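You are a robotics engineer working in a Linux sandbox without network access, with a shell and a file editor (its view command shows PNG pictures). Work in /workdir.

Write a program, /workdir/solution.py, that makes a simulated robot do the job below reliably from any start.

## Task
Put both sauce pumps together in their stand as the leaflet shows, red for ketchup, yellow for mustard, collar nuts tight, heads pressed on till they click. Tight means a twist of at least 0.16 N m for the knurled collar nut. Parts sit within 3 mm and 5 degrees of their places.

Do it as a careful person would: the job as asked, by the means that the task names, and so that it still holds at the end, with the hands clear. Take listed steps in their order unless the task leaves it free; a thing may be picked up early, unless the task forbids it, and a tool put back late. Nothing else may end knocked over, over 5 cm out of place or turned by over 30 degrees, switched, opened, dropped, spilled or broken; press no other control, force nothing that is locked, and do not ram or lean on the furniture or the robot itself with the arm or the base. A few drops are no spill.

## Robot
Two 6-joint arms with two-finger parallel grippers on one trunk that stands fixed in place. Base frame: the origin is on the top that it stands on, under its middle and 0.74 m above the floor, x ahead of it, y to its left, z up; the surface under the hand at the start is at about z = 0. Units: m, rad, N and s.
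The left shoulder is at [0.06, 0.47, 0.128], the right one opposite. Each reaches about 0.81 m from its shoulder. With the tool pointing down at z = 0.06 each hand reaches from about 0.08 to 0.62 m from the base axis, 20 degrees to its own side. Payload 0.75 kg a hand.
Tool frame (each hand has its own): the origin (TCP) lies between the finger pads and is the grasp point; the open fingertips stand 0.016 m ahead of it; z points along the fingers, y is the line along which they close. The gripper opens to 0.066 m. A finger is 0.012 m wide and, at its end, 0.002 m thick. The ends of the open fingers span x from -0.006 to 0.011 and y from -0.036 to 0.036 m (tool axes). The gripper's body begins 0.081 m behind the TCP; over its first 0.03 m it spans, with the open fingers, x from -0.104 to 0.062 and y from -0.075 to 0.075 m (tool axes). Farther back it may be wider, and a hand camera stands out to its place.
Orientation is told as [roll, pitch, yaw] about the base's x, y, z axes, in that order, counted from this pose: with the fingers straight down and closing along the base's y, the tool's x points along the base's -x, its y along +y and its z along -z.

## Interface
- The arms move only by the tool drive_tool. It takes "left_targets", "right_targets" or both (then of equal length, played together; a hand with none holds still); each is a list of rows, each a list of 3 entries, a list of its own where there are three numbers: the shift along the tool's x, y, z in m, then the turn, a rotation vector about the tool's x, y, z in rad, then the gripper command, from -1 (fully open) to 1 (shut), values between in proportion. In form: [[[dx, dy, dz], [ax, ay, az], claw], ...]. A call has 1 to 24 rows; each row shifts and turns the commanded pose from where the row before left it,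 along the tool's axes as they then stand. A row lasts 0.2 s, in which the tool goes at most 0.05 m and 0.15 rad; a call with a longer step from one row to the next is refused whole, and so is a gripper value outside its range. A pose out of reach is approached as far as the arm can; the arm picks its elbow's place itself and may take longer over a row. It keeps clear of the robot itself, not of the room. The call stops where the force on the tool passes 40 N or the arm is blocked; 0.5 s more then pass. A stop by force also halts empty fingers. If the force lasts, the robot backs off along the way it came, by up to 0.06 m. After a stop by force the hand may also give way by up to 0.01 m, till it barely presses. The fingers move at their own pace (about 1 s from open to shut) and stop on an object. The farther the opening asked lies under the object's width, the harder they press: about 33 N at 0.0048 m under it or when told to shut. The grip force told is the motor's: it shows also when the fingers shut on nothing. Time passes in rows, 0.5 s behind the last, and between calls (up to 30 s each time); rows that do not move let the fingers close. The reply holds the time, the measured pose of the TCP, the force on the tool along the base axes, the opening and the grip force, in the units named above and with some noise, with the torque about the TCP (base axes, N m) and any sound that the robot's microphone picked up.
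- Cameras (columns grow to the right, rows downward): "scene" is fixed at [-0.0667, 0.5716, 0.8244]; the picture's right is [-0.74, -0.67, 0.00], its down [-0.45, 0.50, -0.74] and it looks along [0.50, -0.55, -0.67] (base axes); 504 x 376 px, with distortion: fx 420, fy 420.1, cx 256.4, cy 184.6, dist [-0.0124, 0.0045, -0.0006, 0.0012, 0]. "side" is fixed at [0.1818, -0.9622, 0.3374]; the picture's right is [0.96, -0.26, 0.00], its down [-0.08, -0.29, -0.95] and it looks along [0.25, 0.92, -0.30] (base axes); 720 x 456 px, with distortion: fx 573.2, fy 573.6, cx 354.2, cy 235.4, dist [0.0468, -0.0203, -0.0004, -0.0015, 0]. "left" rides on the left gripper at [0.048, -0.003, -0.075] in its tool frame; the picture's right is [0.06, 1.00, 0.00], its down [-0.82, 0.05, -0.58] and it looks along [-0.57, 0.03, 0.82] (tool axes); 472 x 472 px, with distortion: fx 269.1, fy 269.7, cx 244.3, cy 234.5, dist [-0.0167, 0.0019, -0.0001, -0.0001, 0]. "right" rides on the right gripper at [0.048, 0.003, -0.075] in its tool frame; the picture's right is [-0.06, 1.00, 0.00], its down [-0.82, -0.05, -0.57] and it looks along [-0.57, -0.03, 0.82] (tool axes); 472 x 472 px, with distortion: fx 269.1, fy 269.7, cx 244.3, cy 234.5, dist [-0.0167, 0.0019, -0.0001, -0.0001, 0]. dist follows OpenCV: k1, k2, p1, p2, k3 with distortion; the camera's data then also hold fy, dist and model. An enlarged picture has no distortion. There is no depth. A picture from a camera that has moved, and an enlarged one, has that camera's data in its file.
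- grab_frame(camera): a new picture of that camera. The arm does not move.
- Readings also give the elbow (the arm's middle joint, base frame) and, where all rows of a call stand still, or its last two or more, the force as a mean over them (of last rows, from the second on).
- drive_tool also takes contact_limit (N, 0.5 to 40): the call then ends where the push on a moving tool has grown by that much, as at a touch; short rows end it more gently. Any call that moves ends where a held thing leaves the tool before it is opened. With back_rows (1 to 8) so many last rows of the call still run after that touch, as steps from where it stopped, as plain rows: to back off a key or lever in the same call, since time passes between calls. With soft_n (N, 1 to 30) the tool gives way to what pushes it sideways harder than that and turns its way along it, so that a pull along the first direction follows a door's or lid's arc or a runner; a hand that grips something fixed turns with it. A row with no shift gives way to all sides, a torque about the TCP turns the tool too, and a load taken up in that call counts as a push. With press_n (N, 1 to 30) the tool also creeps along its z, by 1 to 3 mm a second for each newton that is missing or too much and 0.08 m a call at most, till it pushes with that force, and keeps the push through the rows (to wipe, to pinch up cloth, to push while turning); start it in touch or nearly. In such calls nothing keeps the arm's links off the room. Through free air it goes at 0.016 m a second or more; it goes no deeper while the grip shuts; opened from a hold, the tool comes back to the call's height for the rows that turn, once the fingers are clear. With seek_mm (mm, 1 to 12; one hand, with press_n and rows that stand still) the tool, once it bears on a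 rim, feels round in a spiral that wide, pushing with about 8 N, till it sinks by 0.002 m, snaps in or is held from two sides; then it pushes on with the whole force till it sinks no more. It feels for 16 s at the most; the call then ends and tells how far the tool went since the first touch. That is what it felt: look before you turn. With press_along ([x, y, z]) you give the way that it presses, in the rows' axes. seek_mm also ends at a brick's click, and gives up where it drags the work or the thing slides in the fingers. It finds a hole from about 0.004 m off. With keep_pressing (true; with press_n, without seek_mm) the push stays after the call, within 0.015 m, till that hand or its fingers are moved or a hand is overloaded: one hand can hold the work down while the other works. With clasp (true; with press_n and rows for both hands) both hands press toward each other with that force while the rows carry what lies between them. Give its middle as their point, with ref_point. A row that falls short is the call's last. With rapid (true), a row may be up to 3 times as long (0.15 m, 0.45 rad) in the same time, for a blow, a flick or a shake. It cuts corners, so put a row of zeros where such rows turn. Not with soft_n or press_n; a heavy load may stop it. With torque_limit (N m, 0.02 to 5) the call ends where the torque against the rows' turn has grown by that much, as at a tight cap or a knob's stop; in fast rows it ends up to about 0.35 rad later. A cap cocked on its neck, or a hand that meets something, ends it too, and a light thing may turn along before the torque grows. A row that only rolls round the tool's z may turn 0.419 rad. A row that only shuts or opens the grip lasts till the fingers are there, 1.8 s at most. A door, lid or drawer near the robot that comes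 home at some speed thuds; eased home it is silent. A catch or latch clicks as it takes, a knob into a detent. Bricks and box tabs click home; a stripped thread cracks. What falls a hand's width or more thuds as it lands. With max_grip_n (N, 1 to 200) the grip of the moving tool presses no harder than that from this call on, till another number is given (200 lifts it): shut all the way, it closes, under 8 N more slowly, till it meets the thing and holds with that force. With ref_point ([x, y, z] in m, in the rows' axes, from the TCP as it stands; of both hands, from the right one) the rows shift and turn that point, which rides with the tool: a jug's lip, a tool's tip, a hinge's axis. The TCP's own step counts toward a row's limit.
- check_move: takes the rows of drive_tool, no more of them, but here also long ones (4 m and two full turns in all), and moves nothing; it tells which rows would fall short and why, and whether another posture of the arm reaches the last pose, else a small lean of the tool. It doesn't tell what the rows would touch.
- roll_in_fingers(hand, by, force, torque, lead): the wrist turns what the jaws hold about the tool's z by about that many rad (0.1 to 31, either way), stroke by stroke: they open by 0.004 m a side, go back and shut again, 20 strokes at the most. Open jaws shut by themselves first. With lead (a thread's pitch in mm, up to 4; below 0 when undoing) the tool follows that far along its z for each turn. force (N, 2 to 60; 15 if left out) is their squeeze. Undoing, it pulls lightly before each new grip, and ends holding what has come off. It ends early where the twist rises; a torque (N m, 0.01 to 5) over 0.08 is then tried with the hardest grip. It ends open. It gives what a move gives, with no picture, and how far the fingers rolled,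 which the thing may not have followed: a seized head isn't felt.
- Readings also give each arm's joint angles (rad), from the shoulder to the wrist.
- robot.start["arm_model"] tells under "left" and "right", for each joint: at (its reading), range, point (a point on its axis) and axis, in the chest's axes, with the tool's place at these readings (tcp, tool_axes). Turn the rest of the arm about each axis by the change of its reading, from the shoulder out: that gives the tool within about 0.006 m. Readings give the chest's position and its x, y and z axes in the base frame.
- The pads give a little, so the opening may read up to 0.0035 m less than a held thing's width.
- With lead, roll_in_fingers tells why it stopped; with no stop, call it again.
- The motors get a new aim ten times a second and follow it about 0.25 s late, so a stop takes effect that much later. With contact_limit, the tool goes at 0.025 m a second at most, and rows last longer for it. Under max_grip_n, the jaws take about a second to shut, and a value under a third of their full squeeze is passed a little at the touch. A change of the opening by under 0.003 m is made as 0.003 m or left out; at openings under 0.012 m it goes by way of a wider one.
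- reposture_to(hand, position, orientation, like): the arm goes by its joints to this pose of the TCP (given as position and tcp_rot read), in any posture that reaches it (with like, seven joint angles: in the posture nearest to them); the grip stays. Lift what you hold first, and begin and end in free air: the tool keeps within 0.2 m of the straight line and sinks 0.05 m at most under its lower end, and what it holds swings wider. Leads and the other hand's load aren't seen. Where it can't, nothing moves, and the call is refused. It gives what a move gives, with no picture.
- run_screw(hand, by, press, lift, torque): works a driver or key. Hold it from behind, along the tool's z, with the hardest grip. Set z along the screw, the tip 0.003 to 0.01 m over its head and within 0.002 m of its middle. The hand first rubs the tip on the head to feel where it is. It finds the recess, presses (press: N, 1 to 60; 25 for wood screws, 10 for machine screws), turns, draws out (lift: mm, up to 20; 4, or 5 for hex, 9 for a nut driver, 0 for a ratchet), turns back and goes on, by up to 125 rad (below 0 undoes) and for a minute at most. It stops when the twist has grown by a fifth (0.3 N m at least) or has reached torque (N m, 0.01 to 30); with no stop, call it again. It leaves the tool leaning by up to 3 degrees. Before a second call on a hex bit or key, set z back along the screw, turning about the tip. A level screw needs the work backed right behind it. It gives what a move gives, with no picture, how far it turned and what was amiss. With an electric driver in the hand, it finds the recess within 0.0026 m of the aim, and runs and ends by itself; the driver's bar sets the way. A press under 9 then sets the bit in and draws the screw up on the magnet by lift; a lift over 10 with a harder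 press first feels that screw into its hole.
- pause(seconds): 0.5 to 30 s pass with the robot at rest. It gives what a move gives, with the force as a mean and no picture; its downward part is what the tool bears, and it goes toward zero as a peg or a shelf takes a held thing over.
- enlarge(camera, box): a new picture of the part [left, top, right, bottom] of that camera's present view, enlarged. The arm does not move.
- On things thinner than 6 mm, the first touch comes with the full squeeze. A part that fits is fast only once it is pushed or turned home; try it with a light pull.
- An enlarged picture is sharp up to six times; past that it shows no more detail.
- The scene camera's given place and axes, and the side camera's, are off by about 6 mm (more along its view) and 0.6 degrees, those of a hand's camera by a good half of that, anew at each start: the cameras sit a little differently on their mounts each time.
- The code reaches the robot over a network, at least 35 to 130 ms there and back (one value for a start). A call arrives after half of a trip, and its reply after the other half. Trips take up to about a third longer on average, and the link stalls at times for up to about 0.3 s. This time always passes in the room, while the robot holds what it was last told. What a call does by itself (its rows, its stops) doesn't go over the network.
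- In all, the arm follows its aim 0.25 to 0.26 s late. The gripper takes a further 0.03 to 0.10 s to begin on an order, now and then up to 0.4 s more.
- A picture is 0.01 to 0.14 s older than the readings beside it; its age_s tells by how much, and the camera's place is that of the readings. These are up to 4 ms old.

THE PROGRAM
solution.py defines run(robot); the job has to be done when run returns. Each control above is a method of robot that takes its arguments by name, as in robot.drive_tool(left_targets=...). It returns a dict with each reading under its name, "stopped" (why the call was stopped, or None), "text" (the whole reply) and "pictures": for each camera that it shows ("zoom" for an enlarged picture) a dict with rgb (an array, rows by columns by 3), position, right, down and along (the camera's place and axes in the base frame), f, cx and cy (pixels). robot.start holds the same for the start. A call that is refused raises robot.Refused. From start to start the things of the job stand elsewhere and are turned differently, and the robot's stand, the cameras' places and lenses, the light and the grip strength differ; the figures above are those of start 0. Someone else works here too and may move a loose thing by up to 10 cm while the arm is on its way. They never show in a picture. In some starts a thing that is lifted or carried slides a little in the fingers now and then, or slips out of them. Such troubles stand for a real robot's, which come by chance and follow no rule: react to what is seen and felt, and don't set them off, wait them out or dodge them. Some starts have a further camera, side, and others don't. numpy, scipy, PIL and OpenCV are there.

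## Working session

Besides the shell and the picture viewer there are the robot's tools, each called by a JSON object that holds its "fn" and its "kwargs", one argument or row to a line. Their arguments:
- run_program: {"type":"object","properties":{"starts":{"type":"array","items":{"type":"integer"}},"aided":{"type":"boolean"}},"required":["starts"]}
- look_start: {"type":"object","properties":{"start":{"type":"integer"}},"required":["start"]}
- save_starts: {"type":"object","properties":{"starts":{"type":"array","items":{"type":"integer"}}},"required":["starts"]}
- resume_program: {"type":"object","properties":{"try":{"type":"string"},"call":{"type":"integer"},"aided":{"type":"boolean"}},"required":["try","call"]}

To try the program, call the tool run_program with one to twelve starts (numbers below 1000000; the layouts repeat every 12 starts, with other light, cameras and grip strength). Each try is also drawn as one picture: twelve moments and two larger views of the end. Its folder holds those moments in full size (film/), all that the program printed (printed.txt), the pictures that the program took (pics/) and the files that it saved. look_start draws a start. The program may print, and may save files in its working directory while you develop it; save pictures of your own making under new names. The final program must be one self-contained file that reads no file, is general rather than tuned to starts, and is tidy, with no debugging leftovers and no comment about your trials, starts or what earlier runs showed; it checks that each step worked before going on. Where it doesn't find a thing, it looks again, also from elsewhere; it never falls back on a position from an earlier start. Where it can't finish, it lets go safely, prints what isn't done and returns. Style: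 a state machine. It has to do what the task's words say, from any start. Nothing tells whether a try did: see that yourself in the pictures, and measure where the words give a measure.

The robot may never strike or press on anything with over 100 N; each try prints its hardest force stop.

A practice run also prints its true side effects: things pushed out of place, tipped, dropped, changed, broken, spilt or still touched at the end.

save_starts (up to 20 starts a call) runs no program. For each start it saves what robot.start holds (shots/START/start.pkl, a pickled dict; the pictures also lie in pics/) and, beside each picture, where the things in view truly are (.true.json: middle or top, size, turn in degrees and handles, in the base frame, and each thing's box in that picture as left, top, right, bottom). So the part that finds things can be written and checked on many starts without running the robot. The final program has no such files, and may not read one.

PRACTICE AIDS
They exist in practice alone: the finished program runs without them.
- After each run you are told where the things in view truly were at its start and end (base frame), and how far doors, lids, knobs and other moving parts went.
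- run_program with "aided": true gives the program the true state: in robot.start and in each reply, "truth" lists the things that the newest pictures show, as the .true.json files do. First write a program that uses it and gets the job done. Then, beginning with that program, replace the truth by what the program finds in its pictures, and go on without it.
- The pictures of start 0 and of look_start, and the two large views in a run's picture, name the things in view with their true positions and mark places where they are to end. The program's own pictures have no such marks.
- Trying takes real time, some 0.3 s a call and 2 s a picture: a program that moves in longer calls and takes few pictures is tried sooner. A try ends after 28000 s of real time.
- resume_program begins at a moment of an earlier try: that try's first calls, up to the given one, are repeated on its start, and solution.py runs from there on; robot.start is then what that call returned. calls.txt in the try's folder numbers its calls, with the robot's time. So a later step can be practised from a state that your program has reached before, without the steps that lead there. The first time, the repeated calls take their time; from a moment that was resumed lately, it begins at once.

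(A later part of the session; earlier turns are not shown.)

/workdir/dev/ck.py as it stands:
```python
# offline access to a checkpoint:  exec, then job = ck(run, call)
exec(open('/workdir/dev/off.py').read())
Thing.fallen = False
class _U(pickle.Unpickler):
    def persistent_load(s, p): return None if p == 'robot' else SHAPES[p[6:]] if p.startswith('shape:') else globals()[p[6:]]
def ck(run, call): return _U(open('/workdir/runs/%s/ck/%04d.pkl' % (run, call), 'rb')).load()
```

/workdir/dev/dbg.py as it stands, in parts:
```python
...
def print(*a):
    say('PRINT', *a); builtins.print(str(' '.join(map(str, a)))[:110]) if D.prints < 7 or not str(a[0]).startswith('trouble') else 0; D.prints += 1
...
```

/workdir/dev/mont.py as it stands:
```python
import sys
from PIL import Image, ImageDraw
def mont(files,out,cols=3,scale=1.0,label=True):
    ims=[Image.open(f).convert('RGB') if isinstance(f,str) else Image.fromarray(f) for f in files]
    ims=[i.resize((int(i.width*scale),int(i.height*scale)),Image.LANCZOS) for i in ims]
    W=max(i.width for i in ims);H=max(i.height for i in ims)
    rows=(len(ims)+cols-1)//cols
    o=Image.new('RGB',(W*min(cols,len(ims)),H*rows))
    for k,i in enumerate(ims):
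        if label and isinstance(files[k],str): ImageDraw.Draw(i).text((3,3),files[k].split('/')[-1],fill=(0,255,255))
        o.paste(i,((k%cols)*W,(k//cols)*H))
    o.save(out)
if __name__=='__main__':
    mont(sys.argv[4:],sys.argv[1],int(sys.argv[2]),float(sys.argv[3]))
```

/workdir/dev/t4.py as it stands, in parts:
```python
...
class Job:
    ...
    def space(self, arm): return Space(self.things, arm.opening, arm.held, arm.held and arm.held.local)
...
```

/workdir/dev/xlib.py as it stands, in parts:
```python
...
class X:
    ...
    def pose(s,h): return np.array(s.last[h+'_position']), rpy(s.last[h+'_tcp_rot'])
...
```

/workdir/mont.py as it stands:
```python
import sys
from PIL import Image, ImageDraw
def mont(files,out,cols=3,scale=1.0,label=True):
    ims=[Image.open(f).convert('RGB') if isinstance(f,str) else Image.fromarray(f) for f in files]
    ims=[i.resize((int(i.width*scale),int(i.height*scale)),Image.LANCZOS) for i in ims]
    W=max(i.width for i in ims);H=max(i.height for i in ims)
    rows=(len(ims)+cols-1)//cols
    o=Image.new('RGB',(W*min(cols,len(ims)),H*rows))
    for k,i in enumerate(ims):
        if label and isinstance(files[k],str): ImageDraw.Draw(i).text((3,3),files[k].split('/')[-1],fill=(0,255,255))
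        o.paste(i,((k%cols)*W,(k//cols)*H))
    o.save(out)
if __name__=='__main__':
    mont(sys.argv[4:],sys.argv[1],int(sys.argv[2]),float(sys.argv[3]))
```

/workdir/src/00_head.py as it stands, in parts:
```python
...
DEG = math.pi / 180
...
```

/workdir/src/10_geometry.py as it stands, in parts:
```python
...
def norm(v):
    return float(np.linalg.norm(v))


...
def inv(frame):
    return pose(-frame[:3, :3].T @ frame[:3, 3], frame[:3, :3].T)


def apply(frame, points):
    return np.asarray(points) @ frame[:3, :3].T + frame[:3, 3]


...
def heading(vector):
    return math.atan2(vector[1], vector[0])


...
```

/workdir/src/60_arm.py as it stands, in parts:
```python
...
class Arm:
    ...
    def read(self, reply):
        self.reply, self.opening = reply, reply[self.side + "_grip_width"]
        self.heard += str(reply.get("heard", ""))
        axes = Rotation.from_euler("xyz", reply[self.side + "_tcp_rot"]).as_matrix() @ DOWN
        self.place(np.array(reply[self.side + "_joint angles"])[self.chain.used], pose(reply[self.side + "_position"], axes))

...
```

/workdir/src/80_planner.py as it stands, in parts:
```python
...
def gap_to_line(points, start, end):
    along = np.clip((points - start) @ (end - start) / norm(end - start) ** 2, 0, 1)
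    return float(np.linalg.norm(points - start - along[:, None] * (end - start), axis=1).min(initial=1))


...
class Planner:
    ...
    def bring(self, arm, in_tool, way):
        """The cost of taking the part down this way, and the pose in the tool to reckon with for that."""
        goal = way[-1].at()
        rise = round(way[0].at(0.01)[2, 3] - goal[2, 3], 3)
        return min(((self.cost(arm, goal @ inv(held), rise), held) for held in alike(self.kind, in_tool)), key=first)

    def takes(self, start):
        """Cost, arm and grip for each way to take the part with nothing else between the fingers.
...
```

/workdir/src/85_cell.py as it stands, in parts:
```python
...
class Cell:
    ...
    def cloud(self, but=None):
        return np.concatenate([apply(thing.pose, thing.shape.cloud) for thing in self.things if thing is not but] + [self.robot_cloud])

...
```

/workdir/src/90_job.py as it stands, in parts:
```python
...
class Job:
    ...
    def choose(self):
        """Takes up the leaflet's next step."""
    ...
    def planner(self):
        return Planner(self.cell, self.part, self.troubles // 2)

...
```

```bash
cd /workdir && grep -n "STATE choose c447" runs/046_start65/log.txt; awk '/STATE choose c447/{f=1} f{print}' runs/046_start65/log.txt | head -60 | cut -c1-200
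```

```text
978:STATE choose c447 t446 real756 cpu103  
STATE choose c447 t446 real756 cpu103  
STATE reach c447 t446 real757 cpu103 the red pump's ball right tilt 40 az 84 -> the red pump's barrel
    c449 r drive2 [122.6 273.8 -26.7] miss [ 2.5 -1.1  4.9] F [-10.   -8.   -1.2] w 34.2
   fit c450 ri x1.0 rrack     n89 q0.89 b3 s1.3 [ 0.1  0.7  1.3 -0.2  0.1  0.3]
   fit c450 ri x1.0 rnut      n64 q0.85 b1 s1.4 [-0.3  0.3 -2.   0.1  0.1 -0. ]
   LOOK c450 ri rack:0.89 nut:0.85
   fit c451 ri x1.0 rrack     n90 q0.89 b1 s0.9 [ 0.1 -0.2  0.3 -0.   0.1  0.1]
   LOOK c451 ri rack:0.89 ball:-
   fit c452 ri x1.0 rrack     n90 q0.90 b1 s0.7 [ 0.  -0.1  0.3 -0.   0.1  0.1]
   fit c453 si x6.0 rrack     n61 q0.03 b2 s0.1 [-0. -0.  0.  0. -0. -0.]
   fit c454 sc x6.0 rrack     n123 q0.94 b1 s1.6 [-0.9 -0.  -1.3  0.1  0.  -0.1]
   fit c452 ri x1.0 rrack     n90 q0.90 b13 s0.7 [ 0.1 -0.1  0.2 -0.   0.1  0.1]
   fit c453 si x6.0 rrack     n61 q0.03 b2 s0.1 [-0. -0.  0.  0. -0. -0.]
   fit c454 sc x6.0 rrack     n123 q0.94 b1 s1.5 [-0.9  0.  -1.3  0.1  0.  -0.1]
   fit c453 si x6.0 rrack     n61 q0.06 b24 s0.4 [-0.5  1.3 -2.8 -0.   0.6  0.3]
   fit c454 sc x6.0 rrack     n123 q0.94 b21 s0.6 [-0.9  0.1 -1.3  0.  -0.1 -0.1]
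   fit c452 ri x1.0 rrack     n88 q0.89 b1 s1.2 [ 0.1  0.1  0.8 -0.   0.1  0.1]
   fit c454 sc x6.0 rrack     n123 q0.94 b21 s0.6 [-0.9  0.1 -1.3  0.  -0.1 -0.1]
   fit c452 ri x1.0 rrack     n88 q0.89 b1 s1.2 [ 0.1  0.1  0.8 -0.   0.1  0.1]
   fit c453 si x6.0 rrack     n61 q0.02 b1 s0.2 [ 0.1 -0.1 -0.2 -0.   0.   0. ]
   fit c453 si x6.0 rball     n21 q0.00 b2 s0.0 [0. 0. 0. 0. 0. 0.]
   fit c454 sc x6.0 rball     n20 q0.93 b1 s0.7 [ 2.6  1.2 13.  -0.   0.   0. ]
   LOOK c454 ri+si+sc rack:0.61 ball:0.47
    c455 r drive2 [ -1.2   2.2 -83.1] miss [-1.7  2.1  1.6] F [-0.2  0.4  2.4] w 34.2
   LOOK c456 ri rack:- ball:-
   fit c458 si x6.0 rrack     n61 q0.01 b1 s0.2 [ 0.   0.1  0.  -0.   0.   0. ]
   fit c458 si x6.0 rrack     n61 q0.12 b24 s4.3 [-32.2  -5.   11.2  -0.   -1.2  -0.5]
   fit c458 si x6.0 rball     n21 q0.00 b2 s0.0 [0. 0. 0. 0. 0. 0.]
   LOOK c458 ri+si rack:0.00 ball:0.00
PRINT trouble: the red pump's ball is not where it was
STATE recover c458 t457 real772 cpu105 the red pump's ball 
    c461 r drive2 [-0.   0.  29.9] miss [-1.  -0.1 -1. ] F [ 3.2  3.  -3.4] w 34.2
STATE search c462 t463 real776 cpu105 the red pump's ball 
    c464 r drive2 [-182.2 -555.1  220.5] miss [ 0.9  0.7 -4.3] F [ 4.  -1.5  1.5] w 66.0
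    c465 l drive1 [ 137.4 -380.1  -44.1] miss [ 0.2 -0.5  4.4] F [-7.2  5.9 -3.6] w 39.3
    c467 l drive1 [-70.1 -59.   -4.1] miss [-0.6 -0.  -2.9] F [ 6.  -7.8  4.9] w 39.3
   recheck the red pump's rack 2 True [456.8  92.9   0.1] yaw -66 lean 0 cpu 0.1
   recheck the red pump's ball 2 False [486.9  25.2  21.9] yaw -66 lean 0 cpu 0.0
   find the red pump's ball 2 False [486.9  25.2  21.9] yaw -66 lean 0 cpu 0.1
    c469 l drive1 [  44.5   23.4 -110.5] miss [ 1.4 -0.6  4.7] F [-0.9  0.9  1.1] w 39.3
    c471 l drive1 [-117.4   59.    29.3] miss [-1.1  2.5 -6.7] F [ 2.  -5.7  1.7] w 39.3
   pin_down the red pump's ball 4 False [408.9 112.3   7. ] yaw 0 lean 0 cpu 0.4
    c475 l drive1 [207.3  39.7 100.3] miss [-0.6 -2.5  4.3] F [-7.   2.4 -4.4] w 39.3
    c477 l drive1 [ -97.3 -108.    -3.7] miss [-0.  -0.3 -2.4] F [ 5.7 -8.1  3.9] w 39.3
    c479 l drive1 [ 48.7 106.1 -21.7] miss [-1.8 -0.7  2.4] F [-7.7  5.1 -5. ] w 39.3
    c481 l drive1 [-31.9 -35.6  -2.1] miss [ 1.2 -0.6 -0.5] F [ 8.3 -7.   4. ] w 39.3
    c483 l drive1 [-65.5 -76.3   0.8] miss [ 0.6 -0.2  1. ] F [-5.   6.6 -5.7] w 39.3
    c485 l drive1 [-43.8 -23.8  -0.7] miss [ 0.4  0.7 -2.4] F [ 4.4 -9.1  3.5] w 39.3
    c488 l drive1 [-11.3 461.2  58.2] miss [-1.4 -1.1 -0.8] F [5.2 3.3 3.5] w 39.3
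    c490 r drive1 [114.8 424.4 -51.8] miss [1.4 0.3 4.9] F [-8.4 -8.3 -7.1] w 66.0
    c492 r drive1 [ 24.4 -41.9  -5.2] miss [-0.8  0.4 -0.1] F [6.6 6.5 2.4] w 66.0
   recheck the red pump's rack 10 True [456.6  93.    0.1] yaw -66 lean 0 cpu 0.2
   recheck the red pump's ball 10 True [486.4  24.5  21.5] yaw -66 lean 0 cpu 0.1
STATE choose c493 t523 real836 cpu112  
STATE reach c493 t523 real836 cpu112 the red pump's ball right tilt 40 az 84 -> the red pump's barrel
    c495 r drive1 [  43.8  168.1 -117.8] miss [ 0.2 -0.3  7.1] F [-1.8 -2.7  1.3] w 34.0
   fit c496 ri x1.0 rnut      n64 q0.87 b2 s0.7 [-0.9  0.6 -1.4  0.   0.  -0. ]
   fit c496 ri x1.0 rrack     n85 q0.85 b1 s0.7 [ 0.1  0.2 -0.3  0.1 -0.1 -0. ]
   LOOK c496 ri nut:0.87 rack:0.85
   fit c497 ri x1.0 rrack     n85 q0.84 b1 s0.8 [ 0.   0.3 -0.4  0.  -0.  -0. ]
```

```bash
cd /workdir && ls runs/046_start65/ov | wc -l; ls runs/046_start65/ov | head; cat > /tmp/a.py <<'E'
exec(open('/workdir/dev/ck.py').read())
job=ck('046_start65',447); cell=job.cell; job.choose(); part=job.part; arm=job.arm
print(part, part.pose[:3,3]*1e3, 'rack', part.parent.pose[:3,3]*1e3, heading(part.parent.pose[:3,0])/DEG)
for t in cell.things: print(t, t.pose[:3,3]*1e3, heading(t.pose[:3,0])/DEG)
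for c in cell.eyes.fixed: print(c.name, c.pose[:3,3]*1e3)
pl=job.planner()
tk=sorted(pl.takes(part.pose),key=first)
for c,a,g in tk[:25]:
    tool=part.pose@g
    near = pl.space.cloud[np.linalg.norm(pl.space.cloud - part.pose[:3, 3], axis=1) < 0.15]
    print('%.1f'%c,a.side,'tilt %.0f az %.0f'%(math.acos(-tool[2,2])/DEG,heading(-tool[:3,0])/DEG),'bring %.1f'%pl.bring(a,inv(g),job.way)[0],'sight %.1f'%(1e3*gap_to_line(near,*apply(tool,[0*Z,a.camera.mount[:3,3]]))))
E
python3 /tmp/a.py
```

```text
663
0015.jpg
0030.jpg
0033.jpg
0034.jpg
0042.jpg
0043.jpg
0045.jpg
0047.jpg
0049.jpg
0052.jpg
the red pump's ball [485.9  24.8  22. ] rack [455.8  92.4   0.1] -65.99878884949075
the stand [ 332.5 -207.3   -0.3] -71.24670257207816
the red pump's rack [455.8  92.4   0.1] -65.99878884949075
the red pump's barrel [ 324.7 -150.    18.7] -71.2083285959065
the red pump's ball [485.9  24.8  22. ] -65.99878884949075
the red pump's spring [449.3 107.    5.1] -65.99878884949075
the red pump's piston [468.   65.    5.1] -65.99878884949075
the yellow pump's rack [ 472.6 -448.1   -0. ] 85.60414400047577
the yellow pump's barrel [ 361.3 -256.2   18.6] -71.12738682575403
the yellow pump's ball [ 478.3 -374.3   21.9] 85.60414400047577
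the yellow pump's spring [ 471.4 -464.     5. ] 85.60414400047577
the yellow pump's piston [ 474.9 -418.1    5. ] 85.60414400047577
the yellow pump's lid [ 360.6 -256.4   81.6] -71.11670254523057
the red pump's lid [ 324.7 -150.7   81.8] -71.21854784593215
the red pump's head [217.2  40.4  -0.1] -112.62463500408019
the yellow pump's head [ 277.2 -411.8    0. ] -97.41968167217681
the red pump's jar [ 323.7 -150.3    8.6] -71.17958978111224
the yellow pump's jar [ 360.  -256.6    8.5] -71.41841437250493
the yellow pump's nut [ 374.7 -522.2   -0.1] -0.0632572612753642
the red pump's nut [342.5 107.8   0. ] -0.20432151016922237
the leaflet [ 560.8 -133.     0. ] -92.68266694421693
scene [1002.2 -515.8  727.3]
side [-252.8  673.   565.5]
2.2 right tilt 40 az 84 bring 0.9 sight 29.2
2.8 right tilt 30 az 69 bring 0.9 sight 30.0
2.8 right tilt 40 az 69 bring 0.9 sight 29.1
3.2 right tilt 50 az 84 bring 0.9 sight 27.9
3.3 right tilt 50 az 99 bring 0.9 sight 27.7
3.9 right tilt 50 az 69 bring 0.9 sight 27.8
4.1 right tilt 30 az 84 bring 0.9 sight 30.0
4.2 right tilt 40 az 99 bring 0.9 sight 29.1
4.5 right tilt 30 az 54 bring 0.9 sight 30.1
4.6 right tilt 40 az 54 bring 0.9 sight 29.0
5.4 left tilt 20 az -66 bring 4.3 sight 0.5
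5.6 right tilt 40 az 39 bring 0.9 sight 28.9
6.5 right tilt 60 az 99 bring 0.9 sight 25.8
6.8 right tilt 50 az 39 bring 0.9 sight 27.5
6.9 right tilt 60 az 84 bring 0.9 sight 25.6
7.2 right tilt 50 az 24 bring 0.9 sight 27.0
8.6 right tilt 60 az 69 bring 0.9 sight 25.4
9.8 left tilt 50 az 24 bring 4.3 sight 27.0
inf right tilt 0 az -66 bring 0.9 sight 5.5
inf left tilt 0 az -66 bring 4.3 sight 5.2
inf right tilt 0 az -51 bring 0.9 sight 8.2
inf left tilt 0 az -51 bring 4.3 sight 10.8
inf right tilt 0 az -36 bring 0.9 sight 16.4
inf left tilt 0 az -36 bring 4.3 sight 19.4
inf right tilt 0 az -21 bring 0.9 sight 24.4
```

```bash
cd /workdir && cat src/50_vision.py
```

```text
# ---------------------------------------------------------------- fitting shapes to pictures

BINS = 8


def picture_pose(picture):
    axes = np.transpose([picture["right"], picture["down"], picture["along"]])
    return pose(picture["position"], Rotation.from_matrix(axes).as_matrix())


def direction_bin(vectors):
    return np.round(np.arctan2(vectors[..., 1], vectors[..., 0]) * BINS / math.pi).astype(int) % BINS


class Lens:
    """A pinhole camera's picture plane."""

    def __init__(self, picture):
        self.focal, self.centre = picture["f"], np.array([picture["cx"], picture["cy"]])
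        self.size = np.array(np.shape(picture["rgb"])[1::-1])

    def project(self, points):
        return points[..., :2] / np.maximum(points[..., 2:], 1e-3) * self.focal + self.centre

    def shows(self, points, border=3):
        spots = self.project(points)
        return (points[..., 2] > 0.02) & (spots > border).all(-1) & (spots < self.size - 1 - border).all(-1)

    def rays(self, spots):
        spots = (np.asarray(spots, float) - self.centre) / self.focal
        return np.concatenate([spots, np.ones_like(spots[..., :1])], -1)

    def trace(self, frame, points, tangents):
        """For edge points of a thing at frame: spots, normals, and the spots' slopes for a step of the frame."""
        placed = apply(frame, points)
        depth = np.maximum(placed[:, 2:], 1e-3)
        by_shift = np.zeros((len(points), 2, 3))
        by_shift[:, 0, 0] = by_shift[:, 1, 1] = 1
        by_shift[:, :, 2] = -placed[:, :2] / depth
        by_shift *= (self.focal / depth)[:, None]
        by_turn = np.cross((placed - frame[:3, 3])[:, None], by_shift)
        along = np.einsum("nij,nj->ni", by_shift, tangents @ frame[:3, :3].T)
        normals = along[:, ::-1] * (-1, 1) / (np.linalg.norm(along, axis=1, keepdims=True) + 1e-9)
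        return self.project(placed), normals, np.concatenate([by_shift, by_turn], 2)


class View(Lens):
    """An undistorted picture with its gradients and, per direction, the distance to the nearest edge in half pixels."""

    FAINT = 173  # the gradients are scaled so that this is the faintest edge that counts

    def __init__(self, picture, camera):
        super().__init__(picture)
        self.camera, self.rgb = camera, np.asarray(picture["rgb"], np.uint8)
        smooth = cv2.GaussianBlur(self.rgb.astype(np.float32), (0, 0), 0.9)
        level = cv2.GaussianBlur(smooth.mean(2), (0, 0), 5)[..., None] + 30
        gx, gy = (cv2.Sobel(smooth, cv2.CV_32F, *order, scale=1 / 8) / level for order in ((1, 0), (0, 1)))
        xx, xy, yy = ((a * b).sum(2) for a, b in ((gx, gx), (gx, gy), (gy, gy)))
        scale = self.FAINT / max(0.014, 2.5 * float(np.percentile(np.sqrt(xx + yy), 30)))
        self.gradients = [np.clip(g * scale, -32000, 32000).astype(np.int16) for g in (gx, gy)]
        edges = cv2.Canny(*self.gradients, 100, 180, L2gradient=True) > 0
        turn = np.arctan2(2 * xy, xx - yy) / 2 * BINS / math.pi
        blanks = [(~edges | (abs(wrap(turn - k, BINS)) > 0.95)).astype(np.uint8) for k in range(BINS)]
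        self.distance = np.array([cv2.convertScaleAbs(cv2.distanceTransform(blank, cv2.DIST_L2, 3), alpha=2) for blank in blanks])
        red, green, blue = smooth.transpose(2, 0, 1) + 4
        table = np.median(smooth[:self.size[1] // 3].sum(2))
        self.colours = {"red": (red > 1.6 * green) & (red > 1.6 * blue),
                        "yellow": (green > 1.9 * blue) & (red > green) & (red < 1.6 * green),
                        "green": (green > 1.25 * red) & (green > 1.1 * blue),
                        "dark": smooth.sum(2) < 0.75 * table,
                        "streaked": cv2.dilate(edges.astype(np.uint8), np.ones((9, 9))) > 0}
        printed = cv2.dilate((self.colours["red"] | self.colours["yellow"]).astype(np.uint8), np.ones((15, 15))) > 0
        self.colours["steel"] = self.colours["streaked"] & ~printed

    def pixels(self, spots):
        return tuple(np.clip(np.rint(spots[..., i]).astype(np.intp), 0, self.size[i] - 1) for i in (1, 0))

    def nearness(self, spots, bins, reach):
        """1 on an edge of the right direction, falling to 0 beyond reach pixels."""
        y, x = self.pixels(spots)
        return np.exp(-0.5 * np.square(np.minimum(self.distance[bins, y, x].astype(np.float32) / (2 * reach), 9)))

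    def crossings(self, spots, normals, reach):
        """How far along each normal the likeliest edge lies, and how clear it is (0 to 1)."""
        offsets = np.arange(-reach - 0.5, reach + 0.6, 0.5)
        places = (spots[:, None] + offsets[:, None] * normals[:, None]).astype(np.float32)
        gx, gy = (cv2.remap(g, places, None, cv2.INTER_LINEAR) / self.FAINT for g in self.gradients)
        nx, ny = normals[:, None, :1], normals[:, None, 1:]
        profile = np.linalg.norm(gx * nx + gy * ny, axis=2) - np.linalg.norm(gx * ny - gy * nx, axis=2)
        middle = profile[:, 1:-1]
        peaks = (middle >= profile[:, :-2]) & (middle > profile[:, 2:]) & (middle > 1)
        merit = peaks * np.sqrt(np.clip(middle, 0, 8)) * np.exp(-0.5 * (offsets[1:-1] / (0.6 * reach)) ** 2)
        rows, best = np.arange(len(spots)), merit.argmax(1) + 1
        before, peak, after = (profile[rows, best + k] for k in (-1, 0, 1))
        found = merit.max(1) > 0
        offset = offsets[best] + 0.25 * (before - after) / np.minimum(before - 2 * peak + after, -1e-9)
        return np.where(found, offset, 0), found * np.clip(peak / 2.5, 0, 1)


class Camera(Body):
    """A camera on an arm's hand, or in the room."""

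    ON_HAND = spread(3.5 * MM, 3.5 * MM, 5.5 * MM, 0.5 * DEG, 0.5 * DEG, 0.5 * DEG)
    IN_ROOM = loose(8 * MM, 0.6 * DEG)
    CLEAR_SPOT = 0.5, 0.25  # the middle of what the fingers leave of a hand camera's picture

    def __init__(self, robot, atlas, name, arm=None):
        picture = robot.start["pictures"][name]
        self.robot, self.name, self.lens, self.mount = robot, name, Lens(picture), picture_pose(picture)
        if arm:
            self.mount = inv(arm.chain.forward(arm.joints)) @ self.mount
        super().__init__(atlas, arm, self.mount, self.ON_HAND if arm else self.IN_ROOM)

    def view(self, box=None):
        """A new view of this part of its picture."""
        box = [0, 0, *self.lens.size] if box is None else box
        picture = self.robot.enlarge(camera=self.name, box=[int(edge) for edge in box])["pictures"]["zoom"]
        if self.parent:
            self.parent.place(self.parent.joints, picture_pose(picture) @ inv(self.mount))
        return View(picture, self)


class Fit:
    """The step, likely under cov, that lays a thing's visible edges best onto a view's edges."""

    SCATTER = 1.2
    FLOOR = spread(0.1 * MM, 0.1 * MM, 0.2 * MM, 0.15 * DEG, 0.15 * DEG, 0.1 * DEG)
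    SIZE_ERROR = 0.15 * MM

    def __init__(self, view, frame, cov, points, tangents):
        self.view, self.frame, self.points, self.tangents = view, frame, points, tangents
        farther = np.r_[apply(frame, points.mean(0)), 0, 0, 0] * self.SIZE_ERROR / norm(points.std(0))
        floor = self.FLOOR + np.outer(farther, farther) + sliding(0.3 * frame[2, 3] / view.focal, 0)
        self.cov = cov + floor
        self.prior = np.linalg.inv(self.cov)
        _, self.quality, self.step, information, pull = max(map(self.refine, self.search()), key=lambda fit: fit[0])
        soften = np.linalg.inv(np.eye(6) + information @ floor)
        self.information, self.pull = soften @ information, soften @ pull
        self.surprise = math.sqrt(self.step @ self.prior @ self.step)

    def search(self):
        """A few different good steps, found by annealing a cloud of guesses."""
        thin = slice(None, None, 1 + len(self.points) // 160)
        spots, normals, slopes = self.view.trace(self.frame, self.points[thin], self.tangents[thin])
        across, bins = np.einsum("ni,nij->nj", normals, slopes), direction_bin(normals)
        stiffness = across.T @ across / len(across)
        self.blur = math.sqrt(np.trace(stiffness @ self.cov))
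        reach = max(1.5, 0.4 * self.blur)
        random = np.random.default_rng(0)
        guesses = random.standard_normal((2000 if reach > 3 else 500, 6)) @ np.linalg.cholesky(self.cov).T * 1.3
        guesses[0] = 0
        while True:
            moved = spots + (guesses @ slopes.reshape(-1, 6).T).reshape(len(guesses), -1, 2)
            merit = self.view.nearness(moved, bins, reach).mean(1) - 0.004 * ((guesses @ self.prior) * guesses).sum(1)
            ranked = guesses[np.argsort(-merit)[:300]]
            last, reach = reach < 1.3, max(1.2, 0.7 * reach)
            kept = self.distinct(ranked, stiffness, 1.5 if last else 0.7 * reach, 3 if last else 24)
            if last:
                return kept
            jitter = np.linalg.cholesky(np.linalg.inv(2 * self.prior + 3 * stiffness / reach ** 2))
            guesses = np.r_[kept, np.repeat(kept, 30, 0) + random.standard_normal((30 * len(kept), 6)) @ jitter.T]

    @staticmethod
    def distinct(ranked, stiffness, apart, count):
        kept = []
        while len(ranked) and len(kept) < count:
            kept.append(ranked[0])
            gaps = ranked - ranked[0]
            ranked = ranked[((gaps @ stiffness) * gaps).sum(1) > apart ** 2]
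        return np.array(kept)

    def refine(self, step):
        """Robust least squares from this step: merit, quality, step, information and pull."""
        for reach in (4, 3, 3, 2, 2, 2):
            spots, normals, slopes = self.view.trace(nudge(self.frame, step), self.points, self.tangents)
            across = np.einsum("ni,nij->nj", normals, slopes)
            offsets, clear = self.view.crossings(spots, normals, reach)
            weights = clear / (1 + (offsets / (0.4 * reach)) ** 2) / self.SCATTER ** 2
            information = across.T @ (across * weights[:, None])
            pull = across.T @ (weights * (offsets + across @ step))
            step = np.linalg.solve(information + self.prior, pull)
        quality = float(np.mean(np.minimum(2 * clear, 1) * np.exp(-0.5 * (offsets / 1.2) ** 2)))
        return quality - 0.004 * step @ self.prior @ step, quality, step, information, pull
```

```bash
cd /workdir && ls runs/046_start65/ov | awk '$1>="0449.jpg" && $1<="0460.jpg"'; ls runs/046_start65/ov | awk '$1>="1028.jpg" && $1<="1046.jpg"';  awk '/STATE choose c1028/{f=1} f{print}' runs/046_start65/log.txt | grep -v "^   fit.*rack" | head -40 | cut -c1-200; sed -n 1,218p src/60_arm.py
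```

```text
0450.jpg
0451.jpg
0452.jpg
0453.jpg
0454.jpg
0456.jpg
0457.jpg
0458.jpg
1034.jpg
1035.jpg
1037.jpg
1039.jpg
1043.jpg
1046.jpg
STATE choose c1028 t1497 real1774 cpu209  
STATE reach c1028 t1497 real1775 cpu210 the red pump's ball right tilt 30 az 69 -> the red pump's barrel
    c1031 l drive1 [ -8.6 461.6  57. ] miss [3.  3.4 1.1] F [5.3 2.4 2.9] w 39.3
    c1033 r drive1 [ 183.4  553.6 -172.1] miss [ 2.8 -1.6  3.9] F [ -8.8 -10.8  -2.2] w 34.0
   LOOK c1034 ri nut:- rack:0.93
   fit c1035 ri x5.8 rball     n23 q0.93 b8 s2.2 [-1.  -1.5  2.5 -0.   0.  -0. ]
   LOOK c1035 ri rack:0.83 ball:0.93
    c1036 r drive2 [ -1.8   2.9 -81. ] miss [-2.   0.5  2.1] F [1.3 0.8 2.5] w 34.0
   fit c1037 ri x5.9 rball     n22 q0.95 b11 s0.1 [-0.   0.1 -0.2 -0.  -0.  -0. ]
   LOOK c1037 ri rack:- ball:0.95
    c1038 r drive2 [  1.7  -0.7 -24.5] miss [ 0.  -0.2  0.5] F [1.5 1.  2.7] w 34.0
   fit c1039 ri x6.0 rball     n20 q0.85 b8 s0.4 [ 0.   0.3 -0.8  0.  -0.  -0. ]
   LOOK c1039 ri rack:- ball:0.85
    c1040 r drive1 [ -0.2   0.3 -13.8] miss [ 0.9 -1.3 -0.6] F [0.3 1.  2.7] w 34.0
    c1041 r drive1 [-0.9  1.3  0.6] miss [ 0.3 -0.9 -1.6] F [-7.6 -7.7  0.8] w 34.0
    c1042 r drive1 [-0.3  0.8  1.6] miss [ 0.6 -0.2 -0.1] F [-0.8 -1.6 -2.1] w 34.0
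   fit c1043 ri x6.0 rball     n22 q0.83 b10 s1.2 [ 0.4  0.6 -0.5 -0.   0.   0. ]
   LOOK c1043 ri rack:- ball:0.83
STATE grasp c1043 t1522 real1796 cpu211 the red pump's ball 
    c1045 r drive3 [-0.2  0.1 40.1] miss [-0.3  0.  -1.8] F [ 1.   0.7 -3.9] w 12.8
   LOOK c1046 ri rack:0.81
   LOOK c1047 ri ball:-
   LOOK c1048 ri ball:-
STATE carry c1048 t1526 real1801 cpu211 the red pump's ball h9 inhand [-0.4 -0.  -0.6 -0.  -0.1  0. ] lean 0.5 miss [163.1 175.  -71.6] tilt 30
    c1049 r drive2 [-162.1 -168.5  106.3] miss [-0.3  1.  -1.8] F [6.3 6.6 0.5] w 12.8
   fit c1050 ri x1.0 -stand    n68 q0.93 b1 s1.2 [ 0.9 -0.2 -0.3 -0.1  0.2 -0. ]
   LOOK c1050 ri stand:0.93
   fit c1052 si x6.0 -stand    n22 q0.72 b1 s0.3 [-0.1 -0.  -0.3 -0.   0.1  0. ]
   fit c1051 ri x3.0 rlid      n49 q0.82 b3 s1.5 [ 0.   0.1  0.8  0.1 -0.1 -0. ]
   fit c1052 si x6.0 rlid      n101 q0.84 b1 s0.6 [ 0.3  0.1  1.3  0.  -0.1 -0. ]
   fit c1053 sc x6.0 rlid      n127 q0.91 b1 s2.0 [-0.2 -0.   6.8 -0.1 -0.  -0. ]
   fit c1051 ri x3.0 rbarrel   n124 q0.88 b3 s0.8 [ 0.1  0.3 -0.2 -0.1 -0.   0. ]
   fit c1052 si x6.0 rbarrel   n127 q0.84 b1 s0.4 [-0.4 -0.  -2.4  0.   0.  -0. ]
   fit c1053 sc x6.0 rbarrel   n127 q0.90 b1 s0.4 [-0.1  0.   0.1 -0.   0.  -0. ]
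   LOOK c1053 ri+si+sc stand:0.72 jar:- lid:0.86 barrel:0.87 ball:-
   fit c1055 si x6.0 -stand    n19 q0.63 b1 s0.4 [ 0.1  0.   0.7 -0.  -0.  -0. ]
   fit c1054 ri x2.8 rlid      n50 q0.79 b1 s1.0 [-0.1 -0.1  0.6  0.  -0.  -0. ]
   fit c1055 si x6.0 rlid      n91 q0.83 b1 s1.2 [-0.   0.1  0.3  0.1  0.1 -0.1]
   fit c1056 sc x6.0 rlid      n119 q0.91 b1 s1.8 [-0.2  0.   6.3 -0.1 -0.  -0. ]
   fit c1054 ri x2.8 rbarrel   n123 q0.87 b2 s0.5 [ 0.1  0.2 -0.4 -0.1 -0.   0. ]
# ---------------------------------------------------------------- one arm

class Arm:
    """Moves one arm by its joints, against their friction, and knows where its tool truly is."""

    ERRORS = spread(*[2 * DEG] * 3, *[4 * DEG] * 3, *[0.004, 0.006, 0.02, 0.02], *[2 * MM] * 3, *[0.4 * DEG] * 3)
    STRAY = loose(0.7 * MM, 0.15 * DEG)
    SAG = np.array([0, 0.0033, 0.0005, 0.003, 0.003, 0])
    FRICTION = np.array([0.0018, 0.003, 0.002, 0.002, 0.002, 0.0015])
    FRICTION_BY_LOAD = 0.0013
    STIFFNESS = 280.0
    OPEN, HARDEST = 66 * MM, 200

    def __init__(self, robot, atlas, side):
        self.robot, self.atlas, self.side, self.heard = robot, atlas, side, ""
        start = robot.start
        self.chain = Chain(start["arm_model"][side], np.array(start["chest position"]))
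        self.errors = np.zeros(22)
        self.at = atlas.enrol(self, np.pad(self.ERRORS, (0, 6)) + np.pad(self.STRAY, (16, 0)))
        self.joints = np.array(start[side + "_joint angles"])[self.chain.used]
        self.read(start)
        self.camera = Camera(robot, atlas, side, self)
        self.command, self.claw, self.held = self.joints.copy(), -1.0, None
        self.way, self.slip = np.zeros(6), -self.SAG * self.chain.loads(self.joints)

    # Where the tool truly is.

    def read(self, reply):
        self.reply, self.opening = reply, reply[self.side + "_grip_width"]
        self.heard += str(reply.get("heard", ""))
        axes = Rotation.from_euler("xyz", reply[self.side + "_tcp_rot"]).as_matrix() @ DOWN
        self.place(np.array(reply[self.side + "_joint angles"])[self.chain.used], pose(reply[self.side + "_position"], axes))

    def place(self, near, reading):
        """Takes the joints next to near that give this reading of the tool's pose."""
        self.stand_at(near + np.linalg.lstsq(self.chain.slope(near), between(self.chain.forward(near), reading), 0.01)[0])

    def stand_at(self, joints):
        """Reckons with these joint readings; the part of the error that goes with the posture fades."""
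        way = norm(joints - self.joints)
        keep = math.exp(-way / 0.5) * (0.93 if way > 0.003 else 1)
        self.atlas.fade(slice(self.at.stop - 6, self.at.stop), keep, self.STRAY * (1 - keep ** 2))
        self.errors = np.r_[self.errors[:16], self.errors[16:] * keep]
        self.joints = joints
        self.pose = self.tool_at(joints)

    def absorb(self, step):
        self.errors = self.errors + step
        self.pose = self.tool_at(self.joints)

    def bend(self, joints):
        return self.errors[:6] + self.chain.loads(joints) * np.r_[0, self.errors[6:10], 0]

    def drift(self, frame):
        return lever(frame[:3, 3] - self.chain.shoulder) @ self.errors[10:16] + self.errors[16:]

    def tool_at(self, joints):
        frame = self.chain.forward(joints + self.bend(joints))
        return nudge(frame, self.drift(frame))

    def joints_for(self, goal, spare=1.0):
        """The joint readings that put the tool truly at goal; None where the arm can't work."""
        joints = self.chain.inverse(nudge(goal, -self.drift(goal)))
        if joints is None:
            return None
        joints = joints - self.bend(joints)
        return joints if self.chain.allows(joints, spare) else None

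    def slope(self):
        by_joint = self.chain.slope(self.joints + self.bend(self.joints))
        slope = np.zeros((6, len(self.atlas.cov)))
        slope[:, self.at] = np.c_[by_joint, (by_joint * self.chain.loads(self.joints))[:, 1:5],
                                  lever(self.pose[:3, 3] - self.chain.shoulder), np.eye(6)]
        return slope

    def solids(self, camera):
        """Shapes and poses of what may stand in this camera's way."""
        hand = Shape()
        hand.boxes = hand_boxes(self.opening)[:2 * len(FINGER_SLABS) if camera is self.camera else None]
        shoulder, elbow, wrist = self.chain.links(self.joints + self.bend(self.joints))[1][[1, 2, 4]]
        limbs = [limb(shoulder * (1, 1, 0), shoulder, 0.07), limb(shoulder, elbow, 0.035), limb(elbow, wrist, 0.04)]
        return [(hand, self.pose)] + ([] if camera is self.camera else limbs)

    # Moving.  A joint trails its command by its sag and by its friction, which acts against its way.

    def lag(self, joints):
        loads = self.chain.loads(joints)
        return self.slip + self.SAG * loads - self.way * (self.FRICTION + self.FRICTION_BY_LOAD * abs(loads))

    def call(self, rows, **options):
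        for start in range(0, len(rows), 24):
            self.heed(self.robot.drive_tool(**{self.side + "_targets": rows[start:start + 24]}, **options))

    def heed(self, reply):
        self.read(reply)
        if reply["stopped"]:
            self.anchor()
            raise Trouble(f"the {self.side} arm was stopped: {reply['stopped']}")

    def anchor(self):
        """After a stop, the robot takes the measured pose for its command."""
        self.command, self.slip = self.joints.copy(), np.zeros(6)

    def rows_to(self, command, pace):
        """Rows that take the command there along a line in the joints, easing in and out."""
        probes = [self.chain.forward(self.command + (command - self.command) * k / 8) for k in range(9)]
        hops = np.array([between(a, b) for a, b in zip(probes, probes[1:])])
        count = math.ceil(12 * max(np.linalg.norm(hops[:, :3], axis=1).max() / pace,
                                   np.linalg.norm(hops[:, 3:], axis=1).max() / (3 * pace), 0.01))
        share = np.linspace(0, 1, count + 1)
        frames = [self.chain.forward(self.command + (command - self.command) * s) for s in share ** 2 * (3 - 2 * share)]
        self.command = command
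        hops = [inv(a) @ b for a, b in zip(frames, frames[1:])]
        return [[hop[:3, 3].tolist(), rotvec(hop).tolist(), self.claw] for hop in hops]

    def still(self, count):
        return [[[0.0] * 3, [0.0] * 3, self.claw]] * count

    def drive(self, path, pace=0.02, learn=0.7):
        """Moves through these joint readings, and learns from how far it then trails."""
        rows = []
        for last, joints in zip([self.joints] + path, path):
            self.way = np.clip(self.way + (joints - last) / 0.002, -1, 1)
            rows += self.rows_to(joints - self.lag(joints), pace)
        self.call(rows + self.still(1))
        behind = self.joints - self.command - self.lag(self.joints)
        if abs(behind).max() > 0.25:
            raise Trouble(f"the {self.side} arm doesn't follow")
        self.slip = self.slip + learn * behind

    def unbend(self, joints):
        """Goes to these joints from a stretched posture.

        A straight elbow could fold either way; tipping the hand beyond the wrist's range starts it the right way."""
        if self.chain.stretch(self.joints) > 0.997:
            tipped = np.r_[self.joints[:4], self.chain.limits[4, 1] + 0.13, self.joints[5]]
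            self.call(self.rows_to(tipped, 0.01) + self.still(3))
        goal, like = self.chain.forward(joints), np.zeros(7)
        like[self.chain.used] = joints
        angles = Rotation.from_matrix(goal[:3, :3] @ DOWN).as_euler("xyz")
        reply = self.robot.reposture_to(hand=self.side, position=goal[:3, 3].tolist(), orientation=angles.tolist(), like=like.tolist())
        self.command, self.slip = joints, np.zeros(6)
        self.heed(reply)

    def line_to(self, goal, pitch=0.015):
        """Joint readings along the straight way to goal."""
        step = between(self.pose, goal)
        count = max(1, math.ceil(norm(step[:3]) / pitch), math.ceil(norm(step[3:]) / 0.2))
        path = [self.joints_for(nudge(self.pose, step * (k + 1) / count), 0.6) for k in range(count)]
        if any(joints is None for joints in path):
            raise NoWay(f"the {self.side} arm can't reach there")
        return path

    def move(self, goal, within=3 * MM, tries=4, point=(0, 0, 0)):
        """Goes straight to goal and corrects till this point of the tool is that near sideways, unless it bears on something."""
        slip = self.slip
        for attempt in range(tries + 1):
            miss, turn = apply(goal, point) - apply(self.pose, point), between(self.pose, goal)[3:]
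            if attempt and miss[2] < -4 * MM and self.reply[self.side + "_force"][2] > 12 and not self.held:
                self.slip = slip
                self.relax()
                raise Trouble(f"the {self.side} hand meets something")
            level, square = abs(miss[2]) < within + 0.7 * MM, norm(turn) < 0.3 * DEG + 5 * within
            if norm(miss[:2]) < within and level and square or attempt == tries:
                return
            axes = self.pose[:3, :3] if square and norm(miss) < 4 * MM else goal[:3, :3]
            self.drive(self.line_to(pose(apply(goal, point) - axes @ point, axes)))

    def lower(self, goal, strides, point=(0, 0, 0), give=4 * MM):
        """Goes down on goal's plumb line by these strides; stops where this point of the tool stays behind by give."""
        def offset():
            return apply(self.pose, point) - apply(goal, point)

        aim, trim, forces = offset()[2], np.zeros(3), []
        for stride in strides:
            before, aim = offset()[2], aim - stride
            self.drive(self.line_to(shifted(goal, Z * aim + trim)), pace=0.008, learn=0.0)
            forces.append(self.reply[self.side + "_force"][2])
            if before - offset()[2] > 0.6 * stride:
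                trim = np.clip(trim - offset() * (0.6, 0.6, 0), -3 * MM, 3 * MM)
            if offset()[2] - aim > (give / 2 if forces[-1] > max(forces[0], 2) + 4 else give):
                break
        self.relax()

    def relax(self):
        """Ends a push."""
        self.drive([self.joints], learn=0.0)

    def push(self, force):
        """Presses straight down with this much more force on what the fingertips touch; gives the force read."""
        torques = self.chain.slope(self.joints)[2] * -force
        self.call(self.rows_to(self.command + torques / self.STIFFNESS, 0.006) + self.still(2))
        return self.reply.get(self.side + "_mean force", self.reply[self.side + "_force"])[2]

    def roll(self, angle, twist):
        """Screws what lies between the open fingers; tells how far they rolled and whether the twist was reached."""
        self.call(self.still(1), max_grip_n=self.HARDEST)
        lead = math.copysign(3, angle)
        self.read(self.robot.roll_in_fingers(hand=self.side, by=angle, force=15, torque=twist, lead=lead))
        self.anchor()
        rolled, text = self.reply.get("fingers rolled", 0.0), self.reply["text"]
        self.open_to(self.OPEN)
        return rolled, "rose to the torque" in text

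    def clicked(self):
        return "snap" in self.heard or "click" in self.heard

    def empty(self):
        """Whether the shut fingers have met each other."""
        return self.opening < 0.8 * MM

    def open_to(self, opening):
        self.claw = float(np.clip(1 - 2 * opening / self.OPEN, -1, 1))
        self.call(self.still(3))

    def shut(self, force):
        self.claw = 1.0
        self.call(self.still(4), max_grip_n=force)
```

```bash
cd /workdir && python3 dev/mont.py 2>/dev/null; ls mont.py dev/mont.py 2>/dev/null; R=runs/046_start65/ov; python3 mont.py /tmp/m.png 3 0.7 $R/0451.jpg $R/0453.jpg $R/0456.jpg $R/1035.jpg $R/1037.jpg $R/1043.jpg
```

```text
dev/mont.py
mont.py
```

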